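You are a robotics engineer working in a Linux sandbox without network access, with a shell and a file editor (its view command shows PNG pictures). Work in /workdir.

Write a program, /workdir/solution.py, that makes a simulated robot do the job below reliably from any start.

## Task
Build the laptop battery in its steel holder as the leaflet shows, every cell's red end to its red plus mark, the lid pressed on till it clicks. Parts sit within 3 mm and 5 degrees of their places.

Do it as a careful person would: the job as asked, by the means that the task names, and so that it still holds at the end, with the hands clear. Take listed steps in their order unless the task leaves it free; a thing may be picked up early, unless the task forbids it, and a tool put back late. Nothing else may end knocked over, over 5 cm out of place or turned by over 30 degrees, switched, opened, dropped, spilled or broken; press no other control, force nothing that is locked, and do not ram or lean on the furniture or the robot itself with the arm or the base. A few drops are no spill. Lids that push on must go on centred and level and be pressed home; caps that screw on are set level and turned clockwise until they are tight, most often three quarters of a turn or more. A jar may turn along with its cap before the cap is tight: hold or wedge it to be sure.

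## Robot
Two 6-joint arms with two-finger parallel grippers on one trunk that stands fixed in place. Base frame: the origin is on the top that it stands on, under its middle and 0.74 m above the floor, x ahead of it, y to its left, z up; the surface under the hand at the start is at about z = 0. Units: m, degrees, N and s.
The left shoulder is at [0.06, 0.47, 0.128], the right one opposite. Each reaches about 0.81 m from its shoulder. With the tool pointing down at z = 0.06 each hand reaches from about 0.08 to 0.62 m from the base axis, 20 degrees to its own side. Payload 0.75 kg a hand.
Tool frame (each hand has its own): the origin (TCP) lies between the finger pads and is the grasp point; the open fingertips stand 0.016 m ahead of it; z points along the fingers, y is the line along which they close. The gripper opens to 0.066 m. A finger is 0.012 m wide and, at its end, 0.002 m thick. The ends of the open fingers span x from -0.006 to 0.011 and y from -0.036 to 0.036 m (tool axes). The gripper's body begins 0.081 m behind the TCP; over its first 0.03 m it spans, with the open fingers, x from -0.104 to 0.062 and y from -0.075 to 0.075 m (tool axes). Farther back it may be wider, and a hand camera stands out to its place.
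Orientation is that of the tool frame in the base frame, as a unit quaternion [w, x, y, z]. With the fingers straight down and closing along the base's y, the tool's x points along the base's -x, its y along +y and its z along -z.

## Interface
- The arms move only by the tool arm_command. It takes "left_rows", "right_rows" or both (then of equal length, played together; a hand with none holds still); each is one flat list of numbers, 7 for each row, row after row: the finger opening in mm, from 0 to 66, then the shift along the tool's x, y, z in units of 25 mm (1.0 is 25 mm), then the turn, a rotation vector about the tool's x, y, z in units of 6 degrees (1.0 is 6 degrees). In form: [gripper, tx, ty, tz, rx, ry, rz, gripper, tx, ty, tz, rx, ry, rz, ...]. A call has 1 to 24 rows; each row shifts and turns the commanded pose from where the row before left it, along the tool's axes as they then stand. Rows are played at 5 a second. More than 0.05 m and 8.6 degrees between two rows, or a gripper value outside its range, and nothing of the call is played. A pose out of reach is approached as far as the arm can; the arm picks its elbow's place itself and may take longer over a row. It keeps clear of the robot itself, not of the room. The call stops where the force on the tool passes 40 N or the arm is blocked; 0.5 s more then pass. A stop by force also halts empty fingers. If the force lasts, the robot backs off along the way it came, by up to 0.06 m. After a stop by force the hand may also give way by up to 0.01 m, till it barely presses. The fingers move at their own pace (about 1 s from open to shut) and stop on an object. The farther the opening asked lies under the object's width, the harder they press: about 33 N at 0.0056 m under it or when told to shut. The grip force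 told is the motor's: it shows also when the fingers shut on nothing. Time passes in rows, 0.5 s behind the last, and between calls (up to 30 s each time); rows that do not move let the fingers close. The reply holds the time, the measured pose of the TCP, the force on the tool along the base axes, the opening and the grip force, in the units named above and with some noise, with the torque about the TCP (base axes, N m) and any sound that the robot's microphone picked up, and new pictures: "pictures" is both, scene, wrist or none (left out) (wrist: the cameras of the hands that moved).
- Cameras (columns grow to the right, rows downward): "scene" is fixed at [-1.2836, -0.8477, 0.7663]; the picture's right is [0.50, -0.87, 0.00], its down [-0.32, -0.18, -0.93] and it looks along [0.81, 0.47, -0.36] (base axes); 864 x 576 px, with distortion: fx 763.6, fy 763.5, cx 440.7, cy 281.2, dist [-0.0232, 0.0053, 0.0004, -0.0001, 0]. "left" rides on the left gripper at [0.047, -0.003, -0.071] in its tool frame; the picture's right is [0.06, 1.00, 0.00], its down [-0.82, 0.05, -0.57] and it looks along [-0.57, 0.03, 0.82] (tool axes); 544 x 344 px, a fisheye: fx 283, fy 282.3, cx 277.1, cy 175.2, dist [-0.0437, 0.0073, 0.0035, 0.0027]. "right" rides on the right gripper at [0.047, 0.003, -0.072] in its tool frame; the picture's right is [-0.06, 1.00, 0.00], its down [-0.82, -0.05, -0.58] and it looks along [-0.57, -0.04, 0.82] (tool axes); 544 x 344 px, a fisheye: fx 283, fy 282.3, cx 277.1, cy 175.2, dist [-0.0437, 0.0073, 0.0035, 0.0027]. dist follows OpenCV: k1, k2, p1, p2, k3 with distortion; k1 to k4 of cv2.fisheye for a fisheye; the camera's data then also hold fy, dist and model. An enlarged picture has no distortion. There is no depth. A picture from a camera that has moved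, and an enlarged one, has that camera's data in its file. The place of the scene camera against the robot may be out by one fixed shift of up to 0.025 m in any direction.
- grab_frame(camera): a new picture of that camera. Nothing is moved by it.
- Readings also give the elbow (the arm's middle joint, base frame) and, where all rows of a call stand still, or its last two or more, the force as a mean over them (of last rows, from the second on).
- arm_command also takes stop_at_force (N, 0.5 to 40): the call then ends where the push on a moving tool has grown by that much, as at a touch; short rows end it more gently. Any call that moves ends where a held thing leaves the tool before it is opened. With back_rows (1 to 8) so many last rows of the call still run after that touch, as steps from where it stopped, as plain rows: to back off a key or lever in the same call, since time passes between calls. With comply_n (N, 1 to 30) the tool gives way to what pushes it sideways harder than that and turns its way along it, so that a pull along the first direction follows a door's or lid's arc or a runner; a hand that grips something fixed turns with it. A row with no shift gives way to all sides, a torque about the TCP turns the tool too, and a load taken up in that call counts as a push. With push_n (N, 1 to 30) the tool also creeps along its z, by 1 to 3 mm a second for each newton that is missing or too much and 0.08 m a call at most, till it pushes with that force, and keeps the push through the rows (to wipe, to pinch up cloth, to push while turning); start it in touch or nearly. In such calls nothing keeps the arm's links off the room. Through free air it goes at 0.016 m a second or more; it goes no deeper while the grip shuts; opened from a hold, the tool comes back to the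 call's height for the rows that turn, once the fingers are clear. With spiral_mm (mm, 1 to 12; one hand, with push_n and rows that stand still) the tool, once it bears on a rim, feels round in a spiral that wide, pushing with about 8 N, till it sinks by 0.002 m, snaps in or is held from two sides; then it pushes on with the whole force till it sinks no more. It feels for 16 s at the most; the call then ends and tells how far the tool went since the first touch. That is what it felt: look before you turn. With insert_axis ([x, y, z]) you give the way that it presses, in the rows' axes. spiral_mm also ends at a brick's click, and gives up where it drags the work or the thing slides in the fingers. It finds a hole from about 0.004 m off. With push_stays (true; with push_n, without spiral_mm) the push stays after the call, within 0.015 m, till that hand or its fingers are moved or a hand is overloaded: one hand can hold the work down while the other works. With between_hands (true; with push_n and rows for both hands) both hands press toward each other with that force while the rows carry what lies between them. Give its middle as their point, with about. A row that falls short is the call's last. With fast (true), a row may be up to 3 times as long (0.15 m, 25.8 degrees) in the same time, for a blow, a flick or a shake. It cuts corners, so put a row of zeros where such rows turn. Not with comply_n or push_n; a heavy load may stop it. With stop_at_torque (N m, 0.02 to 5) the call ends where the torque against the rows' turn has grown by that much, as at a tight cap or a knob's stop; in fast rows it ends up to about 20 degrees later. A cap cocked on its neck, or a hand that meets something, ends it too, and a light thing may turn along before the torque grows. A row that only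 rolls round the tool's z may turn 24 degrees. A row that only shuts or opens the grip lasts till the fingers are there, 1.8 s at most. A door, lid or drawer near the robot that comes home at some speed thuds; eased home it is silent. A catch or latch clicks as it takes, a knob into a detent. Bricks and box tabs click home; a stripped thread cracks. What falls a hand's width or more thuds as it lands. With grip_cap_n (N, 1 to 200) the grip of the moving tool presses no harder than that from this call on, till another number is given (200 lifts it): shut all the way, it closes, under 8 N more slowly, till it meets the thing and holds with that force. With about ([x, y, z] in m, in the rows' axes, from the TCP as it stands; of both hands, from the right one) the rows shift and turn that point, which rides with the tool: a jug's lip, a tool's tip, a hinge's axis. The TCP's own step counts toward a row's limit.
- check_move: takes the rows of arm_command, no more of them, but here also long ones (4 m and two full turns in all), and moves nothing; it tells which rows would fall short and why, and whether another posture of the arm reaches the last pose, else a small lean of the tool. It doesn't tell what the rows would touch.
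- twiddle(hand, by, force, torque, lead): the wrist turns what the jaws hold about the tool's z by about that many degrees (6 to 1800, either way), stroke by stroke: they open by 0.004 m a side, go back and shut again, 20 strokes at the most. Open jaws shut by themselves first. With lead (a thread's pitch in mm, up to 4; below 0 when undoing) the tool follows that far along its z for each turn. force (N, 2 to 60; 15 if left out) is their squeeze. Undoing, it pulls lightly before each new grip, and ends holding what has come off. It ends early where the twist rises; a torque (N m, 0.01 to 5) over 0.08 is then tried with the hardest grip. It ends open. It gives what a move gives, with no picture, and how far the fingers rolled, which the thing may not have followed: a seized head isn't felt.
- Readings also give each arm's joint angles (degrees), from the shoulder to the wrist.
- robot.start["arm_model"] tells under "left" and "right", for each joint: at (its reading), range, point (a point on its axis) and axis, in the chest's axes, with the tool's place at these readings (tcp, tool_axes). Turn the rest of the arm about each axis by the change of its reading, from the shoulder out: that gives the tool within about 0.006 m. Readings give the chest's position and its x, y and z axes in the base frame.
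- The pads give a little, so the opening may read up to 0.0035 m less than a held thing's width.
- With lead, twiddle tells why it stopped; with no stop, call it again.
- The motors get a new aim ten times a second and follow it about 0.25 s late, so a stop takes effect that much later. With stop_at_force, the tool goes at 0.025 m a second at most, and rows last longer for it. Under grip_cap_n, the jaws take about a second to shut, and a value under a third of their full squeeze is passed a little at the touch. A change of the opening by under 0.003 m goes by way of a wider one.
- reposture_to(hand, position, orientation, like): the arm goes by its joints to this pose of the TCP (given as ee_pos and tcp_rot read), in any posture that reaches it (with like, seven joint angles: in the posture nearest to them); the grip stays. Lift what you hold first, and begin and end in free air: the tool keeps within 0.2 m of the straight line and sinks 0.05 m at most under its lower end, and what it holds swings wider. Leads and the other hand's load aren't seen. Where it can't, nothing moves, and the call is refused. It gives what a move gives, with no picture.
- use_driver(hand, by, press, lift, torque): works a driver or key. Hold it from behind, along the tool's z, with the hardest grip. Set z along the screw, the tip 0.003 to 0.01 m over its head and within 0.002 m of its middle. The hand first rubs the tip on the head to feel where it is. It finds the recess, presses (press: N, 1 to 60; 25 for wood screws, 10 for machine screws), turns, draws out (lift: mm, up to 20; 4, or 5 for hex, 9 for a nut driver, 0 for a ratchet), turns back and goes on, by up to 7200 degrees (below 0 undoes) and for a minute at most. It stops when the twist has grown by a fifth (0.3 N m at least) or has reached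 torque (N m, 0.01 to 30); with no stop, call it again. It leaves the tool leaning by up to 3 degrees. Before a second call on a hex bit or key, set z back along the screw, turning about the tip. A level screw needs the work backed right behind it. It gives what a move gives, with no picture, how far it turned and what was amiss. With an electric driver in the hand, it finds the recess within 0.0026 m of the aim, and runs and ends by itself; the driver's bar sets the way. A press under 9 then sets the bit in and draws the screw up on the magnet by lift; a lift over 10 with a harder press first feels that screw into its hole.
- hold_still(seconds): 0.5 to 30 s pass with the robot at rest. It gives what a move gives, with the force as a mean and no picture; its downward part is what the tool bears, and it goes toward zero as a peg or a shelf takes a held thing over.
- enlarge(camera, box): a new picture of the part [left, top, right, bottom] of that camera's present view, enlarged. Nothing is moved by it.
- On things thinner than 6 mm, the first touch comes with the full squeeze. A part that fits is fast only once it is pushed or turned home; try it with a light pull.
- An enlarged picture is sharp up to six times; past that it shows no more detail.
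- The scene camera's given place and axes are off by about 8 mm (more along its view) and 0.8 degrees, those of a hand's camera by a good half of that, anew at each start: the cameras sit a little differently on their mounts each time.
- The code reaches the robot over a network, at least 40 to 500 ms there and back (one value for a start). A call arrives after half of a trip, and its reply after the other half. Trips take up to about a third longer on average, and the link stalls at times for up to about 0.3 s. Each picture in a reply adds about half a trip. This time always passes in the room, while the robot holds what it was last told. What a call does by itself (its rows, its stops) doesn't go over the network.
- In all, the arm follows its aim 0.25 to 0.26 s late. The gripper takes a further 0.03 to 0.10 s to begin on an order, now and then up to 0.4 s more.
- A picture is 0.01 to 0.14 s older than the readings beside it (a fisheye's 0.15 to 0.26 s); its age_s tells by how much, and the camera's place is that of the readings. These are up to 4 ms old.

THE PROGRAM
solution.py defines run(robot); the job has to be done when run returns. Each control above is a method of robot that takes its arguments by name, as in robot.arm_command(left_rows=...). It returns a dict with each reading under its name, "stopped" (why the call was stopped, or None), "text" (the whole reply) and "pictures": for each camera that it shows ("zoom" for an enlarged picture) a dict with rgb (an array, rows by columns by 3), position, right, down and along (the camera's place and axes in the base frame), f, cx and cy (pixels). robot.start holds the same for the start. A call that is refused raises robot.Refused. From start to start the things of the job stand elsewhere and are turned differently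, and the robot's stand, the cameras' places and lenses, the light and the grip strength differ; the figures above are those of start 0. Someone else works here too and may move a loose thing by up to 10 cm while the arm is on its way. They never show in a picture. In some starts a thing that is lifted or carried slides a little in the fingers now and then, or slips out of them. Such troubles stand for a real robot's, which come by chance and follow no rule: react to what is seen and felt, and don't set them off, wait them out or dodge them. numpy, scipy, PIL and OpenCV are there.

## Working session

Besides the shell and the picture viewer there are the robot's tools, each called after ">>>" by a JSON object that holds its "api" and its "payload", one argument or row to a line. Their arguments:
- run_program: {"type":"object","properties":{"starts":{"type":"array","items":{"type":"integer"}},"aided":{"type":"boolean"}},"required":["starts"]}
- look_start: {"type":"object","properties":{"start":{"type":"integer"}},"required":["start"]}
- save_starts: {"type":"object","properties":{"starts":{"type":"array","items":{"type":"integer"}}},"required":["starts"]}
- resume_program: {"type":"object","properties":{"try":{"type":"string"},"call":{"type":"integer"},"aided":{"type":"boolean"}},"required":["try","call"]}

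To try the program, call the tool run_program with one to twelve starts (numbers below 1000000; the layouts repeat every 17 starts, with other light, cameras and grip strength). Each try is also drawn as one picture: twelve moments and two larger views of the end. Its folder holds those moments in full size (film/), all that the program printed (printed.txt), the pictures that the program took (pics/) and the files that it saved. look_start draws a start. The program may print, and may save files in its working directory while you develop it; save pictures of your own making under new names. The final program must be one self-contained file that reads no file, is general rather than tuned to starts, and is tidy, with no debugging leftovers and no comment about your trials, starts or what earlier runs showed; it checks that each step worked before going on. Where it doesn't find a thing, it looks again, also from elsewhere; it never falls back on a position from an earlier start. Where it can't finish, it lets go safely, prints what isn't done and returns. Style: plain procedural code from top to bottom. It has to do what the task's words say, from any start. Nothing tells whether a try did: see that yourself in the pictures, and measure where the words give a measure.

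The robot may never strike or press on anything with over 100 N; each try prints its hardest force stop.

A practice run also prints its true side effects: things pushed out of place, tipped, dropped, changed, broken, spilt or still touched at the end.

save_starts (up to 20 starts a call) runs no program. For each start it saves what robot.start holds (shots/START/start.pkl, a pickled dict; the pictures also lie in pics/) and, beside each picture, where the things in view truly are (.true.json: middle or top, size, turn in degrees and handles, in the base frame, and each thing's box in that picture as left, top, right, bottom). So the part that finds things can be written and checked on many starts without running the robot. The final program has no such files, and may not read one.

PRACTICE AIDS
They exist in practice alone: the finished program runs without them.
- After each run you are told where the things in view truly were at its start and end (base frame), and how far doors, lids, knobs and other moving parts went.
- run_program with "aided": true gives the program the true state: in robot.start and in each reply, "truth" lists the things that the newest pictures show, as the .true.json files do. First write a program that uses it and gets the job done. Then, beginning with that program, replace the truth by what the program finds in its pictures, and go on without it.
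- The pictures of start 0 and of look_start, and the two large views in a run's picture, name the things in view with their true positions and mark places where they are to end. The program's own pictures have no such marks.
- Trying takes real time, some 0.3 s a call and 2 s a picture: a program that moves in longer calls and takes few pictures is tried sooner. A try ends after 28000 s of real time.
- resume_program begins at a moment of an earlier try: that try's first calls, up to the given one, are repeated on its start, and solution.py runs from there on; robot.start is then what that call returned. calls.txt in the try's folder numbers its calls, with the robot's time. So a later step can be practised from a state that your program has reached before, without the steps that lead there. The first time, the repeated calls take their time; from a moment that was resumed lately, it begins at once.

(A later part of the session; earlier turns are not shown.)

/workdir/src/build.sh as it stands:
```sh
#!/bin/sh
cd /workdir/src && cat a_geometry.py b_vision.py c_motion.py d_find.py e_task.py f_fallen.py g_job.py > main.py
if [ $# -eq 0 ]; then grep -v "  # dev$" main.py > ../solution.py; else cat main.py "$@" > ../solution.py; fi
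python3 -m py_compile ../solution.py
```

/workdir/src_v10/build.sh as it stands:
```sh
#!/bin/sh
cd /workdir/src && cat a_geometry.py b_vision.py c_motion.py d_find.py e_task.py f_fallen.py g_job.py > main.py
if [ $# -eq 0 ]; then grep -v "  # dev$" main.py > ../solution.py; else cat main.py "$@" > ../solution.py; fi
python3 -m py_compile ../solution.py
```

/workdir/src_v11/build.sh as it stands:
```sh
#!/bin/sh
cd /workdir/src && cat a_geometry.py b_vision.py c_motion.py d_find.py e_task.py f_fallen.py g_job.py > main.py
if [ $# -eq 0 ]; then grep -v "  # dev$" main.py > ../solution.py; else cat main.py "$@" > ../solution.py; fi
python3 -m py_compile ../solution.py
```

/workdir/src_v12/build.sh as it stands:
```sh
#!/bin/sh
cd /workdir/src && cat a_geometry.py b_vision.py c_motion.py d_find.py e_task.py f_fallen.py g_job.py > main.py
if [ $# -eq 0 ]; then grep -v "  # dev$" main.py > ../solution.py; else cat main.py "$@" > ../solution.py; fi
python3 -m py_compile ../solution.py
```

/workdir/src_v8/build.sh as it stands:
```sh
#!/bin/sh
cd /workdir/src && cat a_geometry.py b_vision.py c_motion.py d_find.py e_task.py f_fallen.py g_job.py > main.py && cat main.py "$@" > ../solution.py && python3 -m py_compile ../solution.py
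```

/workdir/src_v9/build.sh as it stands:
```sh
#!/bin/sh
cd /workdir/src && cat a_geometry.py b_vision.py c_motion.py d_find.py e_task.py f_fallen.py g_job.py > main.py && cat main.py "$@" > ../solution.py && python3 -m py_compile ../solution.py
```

```bash
cd /workdir/src && ./build.sh && cp ../solution.py clean_C.py && wc -l ../solution.py && awk 'length>140' ../solution.py | wc -l; grep -n "# dev" ../solution.py | head; python -m pyflakes ../solution.py 2>&1 | head; ls /workdir
```

```text
1647 ../solution.py
0
python3.13: No module named pyflakes
__pycache__
dev
mont.py
pics
runs
shots
solution.py
src
src_v1
src_v10
src_v11
src_v12
src_v2
src_v3
src_v4
src_v5
src_v6
src_v7
src_v8
src_v9
start0
tools_layout.py
```

```bash
cd /workdir && sed -n 1,420p solution.py
```

```text
"""Build the six-cell laptop battery in its steel holder, guided by the two hand cameras.

Lengths are in mm and angles in degrees. A pose is a 4 x 4 matrix in the base frame. A thing's x
points to the battery's plus end, its y to the rear and its z up. A hand's origin lies between the
ends of its fingers; its z points up the fingers, and its x is the way its camera looks.
"""
from contextlib import suppress

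import cv2
import numpy as np
from numpy.linalg import inv, norm
from scipy.ndimage import gaussian_filter1d
from scipy.spatial import ConvexHull
from scipy.spatial.transform import Rotation


# ---------------------------------------------------------------- poses

def pose(x=0.0, y=0.0, z=0.0, yaw=0.0, pitch=0.0, roll=0.0):
    out = np.eye(4)
    out[:3, :3] = Rotation.from_euler("ZYX", [yaw, pitch, roll], degrees=True).as_matrix()
    out[:3, 3] = x, y, z
    return out


def from_twist(twist):
    out = np.eye(4)
    out[:3, :3] = Rotation.from_rotvec(twist[3:], degrees=True).as_matrix()
    out[:3, 3] = twist[:3]
    return out


def to_twist(frame):
    return np.r_[frame[:3, 3], Rotation.from_matrix(frame[:3, :3]).as_rotvec(degrees=True)]


def moved(frame, points):
    return np.asarray(points, float) @ frame[:3, :3].T + frame[:3, 3]


def put_at(frame, point):
    return pose(*(point - frame[:3, 3])) @ frame


def bearing(way):
    return np.degrees(np.arctan2(way[1], way[0]))


def level(frame, z=0.0):
    return pose(frame[0, 3], frame[1, 3], z, bearing(frame[:, 0]))


def is_near(first, second, distance):
    return norm(first[:3, 3] - second[:3, 3]) < distance


def unit(vectors):
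    return vectors / (norm(vectors, axis=-1, keepdims=True) + 1e-12)


# ---------------------------------------------------------------- shapes of the things

def solid(points, tint):
    """A convex body of one colour, with its faces and the edges between them."""
    points = np.array(points, float)
    hull = ConvexHull(points)
    ends, sides = [], []
    for i, neighbours in enumerate(hull.neighbors):
        for k, j in enumerate(neighbours):
            if i < j and hull.equations[i, :3] @ hull.equations[j, :3] < 0.9999:
                ends.append(np.delete(hull.simplices[i], k))
                sides.append(hull.equations[[i, j]])
    middle = points.mean(0)
    return {"points": points, "ends": np.array(ends), "sides": np.array(sides), "tint": tint, "middle": middle,
            "radius": norm(points - middle, axis=1).max(), "planes": np.unique(hull.equations.round(6), axis=0)}


def corners(xs, ys, zs):
    return [(x, y, z) for x in xs for y in ys for z in zs]


def box(xs, ys, zs, tint):
    return solid(corners(xs, ys, zs), tint)


def rod(profile, tint):
    angles = np.radians(np.arange(0, 360, 12))
    return solid([(x, radius * np.cos(a), radius * np.sin(a)) for x, radius in profile for a in angles], tint)


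def holder_shape():
    shape = [box((-125, 125), (-48, 48), (0, 12), "steel"), box((-99.7, 99.7), (-46.95, -36.05), (12, 12.1), "yellow")]
    bar = [(0, 12), (0, 16.2), (1.9, 18.3), (4.6, 18.3), (4.6, 12)]
    for a in (-1, 1):
        for b in (-1, 1):
            shape.append(solid([(a * (107.8 + d), b * y, z) for d, z in bar for y in (12.3, 28.4)], "blue"))
            shape.append(solid([(a * x, b * (28.3 + d), z) for d, z in bar for x in (91.6, 112.4)], "blue"))
    return shape


def shell_shape():
    shape = [box((-106.9, 106.9), (-27.45, 27.45), (0, 2), "black"), box((-105, 105), (15.7, 17.8), (2, 10.5), "black"),
             box((-105, 105), (-6.3, -3.8), (2, 10.5), "black"), box((-105.1, 105.1), (20.45, 25.65), (2, 9.2), "white")]
    wall = [(0, 0), (0, 11.6), (0.5, 12.1), (1.5, 12.1), (1.5, 0)]
    for a in (-1, 1):
        shape.append(solid([(x, a * (27.5 - d), z) for d, z in wall for x in (-106.4, 106.4)], "black"))
        shape.append(solid([(a * (106.9 - d), y, z) for d, z in wall for y in (-27, 27)], "black"))
        shape.append(box((a * 57.1, a * 105.1), (17.8, 20.45), (2, 9.2), "white"))
        shape += [box((a * PITCH / 2 + b * 2.1, a * PITCH / 2 + b * 3), (-26, 16), (2, 8), "black") for b in (-1, 1)]
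        # The shaded slopes of the holder's blue bars would pass for the end walls.
        shape += [box((a * 106.5, a * 110.3), (b * 11, b * 30), (0, 6.4), "hidden") for b in (-1, 1)]
    for x in (-PITCH, 0, PITCH):
        for y in (REAR_ROW, FRONT_ROW):
            shape += [box((x + 15.5, x + 30.1), (y - 6.4, y + 6.45), (2, 2.03), "red"),
                      box((x + 18.05, x + 27.45), (y - 0.25, y + 1.85), (2, 2.05), "white"),
                      box((x + 21.7, x + 23.8), (y - 3.95, y + 5.6), (2, 2.05), "white"),
                      box((x - 27.5, x - 23.15), (y + 0.7, y + 2.85), (2, 2.05), "white")]
    return shape


def fingertips(opening):
    shape, y = [], opening / 2
    for a in (-1, 1):
        shape.append(solid(corners((-5, 5), (a * (y - 0.15), a * (y + 1.45)), (0,))
                           + corners((-9, 14), (a * (y + 2.4), a * (y + 14.35)), (24,)), "black"))
        shape.append(box((-9.5, 14.5), (a * (y + 2), a * (y + 15)), (24, 25), "hidden"))
    return shape


def fingers(opening):
    """Somewhat more than what the fingers hide from their camera."""
    shape, y = [], opening / 2 - 0.2
    for a in (-1, 1):
        shape.append(solid(corners((-5.4, 5.4), (a * (y - 0.3), a * (y + 2)), (0,))
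                           + corners((-16.5, 28.5), (a * (y + 5), a * (y + 36)), (56,)), "hidden"))
        shape.append(box((-16.5, 22.5), (a * (y + 8), a * (y + 45)), (41, 76), "hidden"))
    return shape


PITCH, REAR_ROW, FRONT_ROW = 71.9, 6.0, -16.0
SHAPES = {
    "holder": holder_shape(),
    "shell": shell_shape(),
    "rack": [box((-105, 105), (-30, 30), (0, 5), "tan"), box((-19, 99), (-4, 4), (5, 13), "tan"),
             box((-92.7, -83.7), (-24, 24), (5, 13), "tan"), box((-52.7, -43.7), (-24, 24), (5, 13), "tan")],
    "plate": [box((-1.8, 1.8), (-19.8, 19.8), (15, 17), "ivory"), box((-0.8, 0.8), (-19.8, 19.8), (0, 4.5), "ivory"),
              box((-1.8, 1.8), (-19.8, -17.8), (4.5, 15), "ivory"), box((-1.8, 1.8), (17.8, 19.8), (4.5, 15), "ivory"),
              box((-1.8, 1.8), (-17.8, 17.8), (4.5, 15), "steel")],
    "board": [box((-55, 55), (-0.8, 0.8), (0, 16), "olive"), box((-13.1, 13.1), (0.8, 5.6), (10.2, 16.4), "blue")],
    "cell": [rod(((-32.3, 8.4), (-31.7, 9), (20.5, 9)), "green"), rod(((20.5, 9), (31, 9)), "red"),
             rod(((-32.45, 7.4), (-32.3, 7.4)), "metal")],
    "lid": [solid(corners((-109, 109), (-29.5, 29.5), (0, 13.7)) + corners((-108.7, 108.7), (-29.2, 29.2), (14,)), "black"),
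            box((-48.6, 22.25), (-5.2, 4.6), (14, 14.1), "white")],
    "mast": [rod(((0, 50), (55, 50), (130, 35)), "hidden")],
    "fallen_plate": [box((-19.8, 19.8), (-8.5, 8.5), (-1.5, 1.5), "pale")],
    "plate_edge": [box((-19.8, 19.8), (-1.8, 1.8), (-0.5, 0.5), "pale")],
    "fallen_board": [box((-55, 55), (-8, 8), (-0.8, 0.8), "moss"), box((-13.1, 13.1), (2.2, 8.4), (0.8, 5.6), "blue")],
}

# The mix of red, green and blue that rises on entering a body of each tint.
CONTRAST = {"red": (1, -0.5, -0.5), "green": (-0.8, 1, -0.2), "blue": (-1, 0, 1), "yellow": (0.5, 0.5, -1), "tan": (1, 0, -1),
            "black": (-0.33, -0.33, -0.33), "white": (0, 0.5, 0.5), "ivory": (-0.5, 0, 1), "olive": (-1.2, 2, -0.8),
            "metal": (0.8, -1, 0.2), "pale": (0, 0.5, 0.5), "moss": (-1.2, 2, -0.8)}
FAINT = ("metal", "olive")

# Where the parts stand in the parts rack.
RACKED = {"plate 1": pose(-88.2, 0, 5), "plate 2": pose(-48.2, 0, 5), "board": pose(40, 0.2, 5)}
# Where the shell belongs on the holder and the other parts on the shell, in the leaflet's order.
SEATS = {"shell": pose(0, 0, 12), "plate 1": pose(-PITCH / 2, -5, 2), "plate 2": pose(PITCH / 2, -5, 2),
         "board": pose(0, 19.4, 2),
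         "cell 1": pose(PITCH, REAR_ROW, 11), "cell 2": pose(0, REAR_ROW, 11), "cell 3": pose(-PITCH, REAR_ROW, 11),
         "cell 4": pose(PITCH, FRONT_ROW, 11), "cell 5": pose(0, FRONT_ROW, 11), "cell 6": pose(-PITCH, FRONT_ROW, 11),
         "lid": pose(0, 0, 7.6)}


def kind(name):
    return name.split()[0]


def hidden(name):
    """The thing's shape as something that only blocks the view."""
    return [dict(body, tint="hidden") for body in SHAPES[kind(name)]]


# ---------------------------------------------------------------- pictures

def project(picture, points):
    if picture.get("model") != "fisheye":
        return picture["f"] * points[:, :2] / np.maximum(points[:, 2:], 1e-3) + (picture["cx"], picture["cy"])
    radius = norm(points[:, :2], axis=1, keepdims=True) + 1e-9
    angle = np.arctan2(radius, points[:, 2:])
    bent = angle * np.polyval([*picture["dist"][::-1], 1], angle ** 2)
    return points[:, :2] * bent / radius * (picture["f"], picture["fy"]) + (picture["cx"] - 0.5, picture["cy"] - 0.5)


def rays(picture, pixels):
    if picture.get("model") != "fisheye":
        return unit(np.c_[(pixels - (picture["cx"], picture["cy"])) / picture["f"], np.ones(len(pixels))])
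    flat = (pixels - (picture["cx"] - 0.5, picture["cy"] - 0.5)) / (picture["f"], picture["fy"])
    angle = bent = norm(flat, axis=1, keepdims=True)
    for _ in range(8):
        angle = bent / np.polyval([*picture["dist"][::-1], 1], angle ** 2)
    return np.c_[unit(flat) * np.sin(angle), np.cos(angle)]


def sample(image, pixels):
    pixels = pixels.astype(np.float32)
    return cv2.remap(image.astype(np.float32), pixels[..., 0], pixels[..., 1], cv2.INTER_LINEAR, borderMode=cv2.BORDER_REPLICATE)


def in_picture(picture, pixels):
    return np.all((pixels > 4) & (pixels < np.array(picture["rgb"].shape[1::-1]) - 5), axis=-1)


def cast(scene, directions):
    """Distance and tint of what each ray meets first; the scene lists (pose before the camera, shape)."""
    depth, tint = np.full(len(directions), np.inf), np.full(len(directions), "", "U8")
    for frame, shape in scene:
        eye, ways = inv(frame)[:3, 3], directions @ frame[:3, :3]
        for body in shape:
            toward = body["middle"] - eye
            near = np.flatnonzero(toward @ toward - (ways @ toward) ** 2 < body["radius"] ** 2)
            if len(near):
                slope = ways[near] @ body["planes"][:, :3].T + 1e-12
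                reach = -(body["planes"] @ np.r_[eye, 1]) / slope
                enter, leave = np.where(slope < 0, reach, -np.inf).max(1), np.where(slope > 0, reach, np.inf).min(1)
                hit = (enter < leave) & (enter > 0) & (enter < depth[near])
                depth[near[hit]], tint[near[hit]] = enter[hit], body["tint"]
    return depth, tint


def outline(picture, frame, model, others):
    """Points of the model's visible colour borders, with their inward direction in the picture and their contrast.

    A point is worth the more, the fewer others share its tint and direction.
    """
    found = [np.zeros((0, 12))]
    tints = []
    for place, shape in model:
        eye = inv(frame @ place)[:, 3]
        for body in shape:
            if body["tint"] in CONTRAST:
                facing = body["sides"] @ eye > 0
                for a, b in body["points"][body["ends"][facing[:, 0] != facing[:, 1]]]:
                    count = int(min(150, picture["f"] * norm(unit(a - eye[:3]) - unit(b - eye[:3])) / 5 + 0.7))
                    a, b, middle = moved(place, [a, b, body["middle"]])
                    points = a + np.outer((np.arange(count) + 0.5) / max(count, 1), b - a)
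                    found.append(np.c_[points, np.tile(np.r_[b - a, middle, CONTRAST[body["tint"]]], (count, 1))])
                    tints += [body["tint"]] * count
    found = np.vstack(found)
    seen = moved(frame, found[:, :3])
    keep = in_picture(picture, project(picture, seen)) & (seen[:, 2] > 10)
    points, along, middle, contrast = np.hsplit(found[keep], 4)
    seen, tints = seen[keep], np.array(tints, "U8")[keep]
    pixels = project(picture, seen)
    inward = unit(project(picture, moved(frame, points + 1e-3 * along)) - pixels) @ [[0, 1], [-1, 0]]
    inward *= np.sign(np.sum((project(picture, moved(frame, points + 1e-3 * (middle - points))) - pixels) * inward, 1))[:, None]
    scene = [(frame @ place, shape) for place, shape in model] + others
    depth, met = cast(scene, rays(picture, np.vstack([pixels, pixels + 1.5 * inward, pixels - 1.5 * inward])))
    _, inside, outside = np.split(met, 3)
    keep = (depth[:len(seen)] > norm(seen, axis=1) - 0.5) & (inside == tints) & (outside != tints) & (outside != "hidden")
    group = np.unique(np.char.add(tints, np.abs(along).argmax(1).astype(str))[keep], return_inverse=True)[1]
    return {"picture": picture, "points": points[keep], "pixels": pixels[keep], "inward": inward[keep], "contrast": contrast[keep],
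            "tints": tints[keep], "worth": np.bincount(group)[group] ** -0.5}


def find_edges(border, reach):
    """Adds where the picture shows each point of the border, within reach pixels, and how clearly."""
    steps = np.arange(-reach - 3, reach + 3.01, 0.5)
    line = border["pixels"][:, None] + steps[:, None] * border["inward"][:, None]
    beside = (border["inward"] @ [[0, 1], [-1, 0]])[:, None]
    colours = sum(sample(border["picture"]["rgb"], line + side * beside) for side in (-1.5, 0, 1.5)) / 3
    rise = 2 * gaussian_filter1d(np.sum(colours * border["contrast"][:, None], 2), 1.6, order=1, mode="nearest")
    before, here, after, steps = rise[:, 5:-7], rise[:, 6:-6], rise[:, 7:-5], steps[6:-6]
    peaks = np.where((here >= before) & (here > after), here, 0)
    best = np.arange(len(here)), np.argmax(peaks * np.exp(-0.5 * (steps / (0.8 * reach)) ** 2), 1)
    fine = 0.25 * (after - before)[best] / np.maximum((2 * here - before - after)[best], 1e-6)
    shift = np.where(peaks[best] > 0, steps[best[1]] + fine, 0)
    border.update(edges=border["pixels"] + shift[:, None] * border["inward"], clear=np.clip((peaks[best] - 1) / 3, 0, 1),
                  reach=np.full(len(shift), reach))


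def fit(views, model, placed, doubt, guess, reaches):
    """Finds the numbers x for which the model, at placed(view, x) before the camera, lies on the pictures' edges.

    doubt is how far from zero each number is likely to be.
    """
    x, stiffness = np.array(guess, float), np.diag(np.array(doubt, float) ** -2)
    for reach in reaches:
        borders = [(view, outline(picture, placed(view, x), model, view["others"])) for view in views for picture in view["pictures"]]
        borders = [(view, border) for view, border in borders if len(border["points"]) > 5]
        if not borders:
            break
        for view, border in borders:
            zoom = border["picture"]["f"] / view["pictures"][0]["f"]
            find_edges(border, max(3, round(reach * zoom ** (1 if reach > 3 else 0.5))))
        clear, scale = (np.concatenate([border[key] for _, border in borders]) for key in ("clear", "reach"))
        for width in (1, 0.7, 0.5, 0.35, 0.25, 0.25):
            misses = misfit(borders, placed, x)
            slopes = np.transpose([(misfit(borders, placed, x + step) - misses) / 1e-3 for step in 1e-3 * np.eye(len(x))])
            weights = clear / (1 + (misses / (width * scale)) ** 2) ** 2 / 4
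            x -= np.linalg.solve(slopes.T @ (weights[:, None] * slopes) + stiffness, slopes.T @ (weights * misses) + stiffness @ x)
    return x


def misfit(borders, placed, x):
    return np.concatenate([np.sum((project(b["picture"], moved(placed(view, x), b["points"])) - b["edges"]) * b["inward"], 1)
                           for view, b in borders])


def contrast_at(border, pixels):
    """How plainly, from -1 to 1, the picture shows each point of the border at those pixels."""
    image = cv2.GaussianBlur(border["picture"]["rgb"].astype(np.float32), (0, 0), 1.2)
    rise = sample(image, pixels + 2 * border["inward"]) - sample(image, pixels - 2 * border["inward"])
    return np.tanh(np.sum(rise * border["contrast"], -1) / 15)


def shown(view, model, frame):
    """How plainly, up to 1, the view shows the borders of all the model's tints at that pose before the camera."""
    borders = [outline(picture, frame, model, view["others"]) for picture in view["pictures"]]
    borders = [dict(border, plain=contrast_at(border, border["pixels"][None])[0]) for border in borders if len(border["points"]) > 5]
    if not borders:
        return 0.0
    plain, worth, tints = (np.concatenate([border[key] for border in borders]) for key in ("plain", "worth", "tints"))
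    names, counts = np.unique(tints, return_counts=True)
    scores = [max(0.03, np.average(plain[tints == name], weights=worth[tints == name])) for name in names]
    return np.exp(np.average(np.log(scores), weights=np.minimum(counts, 10) * ~np.isin(names, FAINT) + 1e-6))


def scan(view, model, frame, spans, step):
    """The twist, on a grid of that step within the spans, at which the model's outline shows the most contrast."""
    picture = view["pictures"][0]
    border = outline(picture, frame, model, view["others"])
    if len(border["points"]) <= 5:
        return np.zeros(6)
    few = np.unique((np.cumsum(border["worth"]) * 250 / border["worth"].sum()).astype(int), return_index=True)[1]
    worth = np.maximum(border["worth"], border["worth"].sum() / 250)[few]
    border.update({key: border[key][few] for key in ("points", "inward", "contrast")})
    steps = [step] * 3 + [np.degrees(step / norm(border["points"], axis=1).max())] * 3
    axes = [size * np.arange(-int(span / size), int(span / size) + 1) for span, size in zip(spans, steps)]
    shifts, twists, scores = np.array(corners(*axes[:3])), [], []
    for turn in corners(*axes[3:]):
        cloud = moved(from_twist((0, 0, 0) + turn), border["points"]) + shifts[:, None]
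        pixels = project(picture, moved(frame, cloud.reshape(-1, 3))).reshape(len(shifts), -1, 2)
        twists.append(np.c_[shifts, np.tile(turn, (len(shifts), 1))])
        scores.append(np.average(contrast_at(border, pixels), 1, worth))
    return np.vstack(twists)[np.argmax(np.concatenate(scores) - 0.003 * norm(np.vstack(twists), axis=1))]


def tint_masks(rgb):
    """The pixels of each tint, judged against the grey of the table."""
    colours = cv2.GaussianBlur(rgb.astype(np.float32), (0, 0), 0.7) + 8
    red, blue, light = np.log(colours[..., 0] / colours[..., 1]), np.log(colours[..., 2] / colours[..., 1]), colours.mean(2)
    grey = (np.abs(red) < 0.2) & (np.abs(blue) < 0.2) & (light > 0.7 * np.percentile(light, 80))
    if grey.any():
        red, blue, light = red - np.median(red[grey]), blue - np.median(blue[grey]), light / np.median(light[grey])
    pale = cv2.morphologyEx(np.log(np.maximum(light, 0.75)) + np.minimum(blue, 0), cv2.MORPH_CLOSE, np.ones((7, 7)))
    pale = cv2.morphologyEx(pale, cv2.MORPH_TOPHAT, np.ones((31, 31)))
    return {"red": (red > 0.35) & (blue > -0.3), "green": (red < -0.3) & (blue < 0.05), "blue": (blue > 0.2) & (red < -0.1),
            "yellow": (blue < -0.45) & (red > -0.05) & (red < 0.3),
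            "tan": (blue > -0.45) & (blue < -0.13) & (red > 0.03) & (red < 0.3),
            "black": (light < 0.6) & (np.abs(red) < 0.3) & (np.abs(blue) < 0.3), "pale": np.minimum(pale / 0.2, 1) * (light > 1.02),
            "moss": (red < -0.1) & (blue < -0.1) & (blue < red / 2)}


def match(views, shape, height, tints, middle, spans, count):
    """The likeliest level poses of a shape, as (score, pose), in a map of the table made from the views."""
    step, rim = 2.5, 2.5 * round(max(norm(body["points"], axis=1).max() for body in shape) / 2.5 + 8)
    xs, ys = np.meshgrid(*(np.arange(m - span - rim, m + span + rim, step) for m, span in zip(middle, spans)))
    maps, cover = np.zeros((len(tints),) + xs.shape, np.float32), np.full(xs.shape, 1e-6, np.float32)
    for view in views:
        picture = view["pictures"][0]
        points = moved(inv(view["camera"]), np.c_[xs.ravel(), ys.ravel(), np.full(xs.size, height)])
        pixels = project(picture, points)
        free = in_picture(picture, pixels) & ~np.isin(cast(view["others"], unit(points))[1], ("hidden", "steel", "white", "blue"))
        weight = (free * ((view["camera"][2, 3] - height) / norm(points, axis=1)) ** 6).reshape(xs.shape)
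        masks = tint_masks(picture["rgb"])
        maps += [weight * sample(masks[tint], pixels.reshape(xs.shape + (2,))) for tint in tints]
        cover += weight
    us, vs = np.meshgrid(*[np.arange(-rim, rim + 0.1, step)] * 2)
    plan = cast([(pose(z=-1e5), shape)], unit(np.c_[us.ravel(), vs.ravel(), np.full(us.size, -1e5)]))[1].reshape(us.shape)
    yaws = np.arange(0, 360, 3)
    scores = np.zeros((len(yaws), len(xs) - len(us) + 1, xs.shape[1] - len(us) + 1), np.float32)
    for tint, seen in zip(tints, maps / cover):
        mask = (plan == tint).astype(np.float32)
        stencil = cv2.GaussianBlur(mask, (0, 0), 1.5) - 0.9 * cv2.GaussianBlur(mask, (0, 0), 5)
        stencil /= np.sum(stencil * mask)
        for k, yaw in enumerate(yaws):
            turned = cv2.warpAffine(stencil, cv2.getRotationMatrix2D((rim / step, rim / step), -float(yaw), 1), stencil.shape)
            scores[k] += np.log(np.clip(cv2.matchTemplate(seen, turned, cv2.TM_CCORR), 1e-3, None)) / len(tints)
    xs, ys = xs[:scores.shape[1], :scores.shape[2]] + rim, ys[:scores.shape[1], :scores.shape[2]] + rim
    found = []
    for _ in range(count):
        k, i, j = np.unravel_index(scores.argmax(), scores.shape)
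        found.append((np.exp(scores[k, i, j]), pose(xs[i, j], ys[i, j], 0, yaws[k])))
        apart = np.abs(moved(inv(found[-1][1]), np.stack([xs, ys, 0 * xs], -1)))
        scores[:, (apart[..., 0] < rim) & (apart[..., 1] < rim / 4)] = -np.inf
    return found


# ---------------------------------------------------------------- moving an arm

UPPER_ARM, FOREARM, WRIST = 305.94, 300.0, 199.8
HAND = pose(2.5, 0, 16, pitch=180)  # the hand's frame in the tool's
STRAIGHT = pose(pitch=90)[:3, :3]  # the tool's axes when the wrist is not bent


def joints_at(arm, hand):
    tool = hand @ inv(HAND)
    x, y, z = wrist = tool[:3, 3] - WRIST * tool[:3, 2] - arm["shoulder"]
    elbow = np.arccos(np.clip((wrist @ wrist - UPPER_ARM ** 2 - FOREARM ** 2) / (2 * UPPER_ARM * FOREARM), -1, 1))
    lift = -np.arctan2(z, np.hypot(x, y)) - np.arctan2(FOREARM * np.sin(elbow), UPPER_ARM + FOREARM * np.cos(elbow))
    forearm = Rotation.from_euler("ZY", [np.arctan2(y, x), lift + elbow])
    twist, bend, roll = (forearm.inv() * Rotation.from_matrix(tool[:3, :3] @ STRAIGHT.T)).as_euler("XYX")
    if np.cos(twist) < 0:
        twist, bend, roll = twist - np.pi * np.sign(twist), -bend, roll - np.pi * np.sign(roll)
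    return np.degrees([np.arctan2(y, x), lift, elbow, twist, bend, roll])


def hand_at(arm, joints):
```

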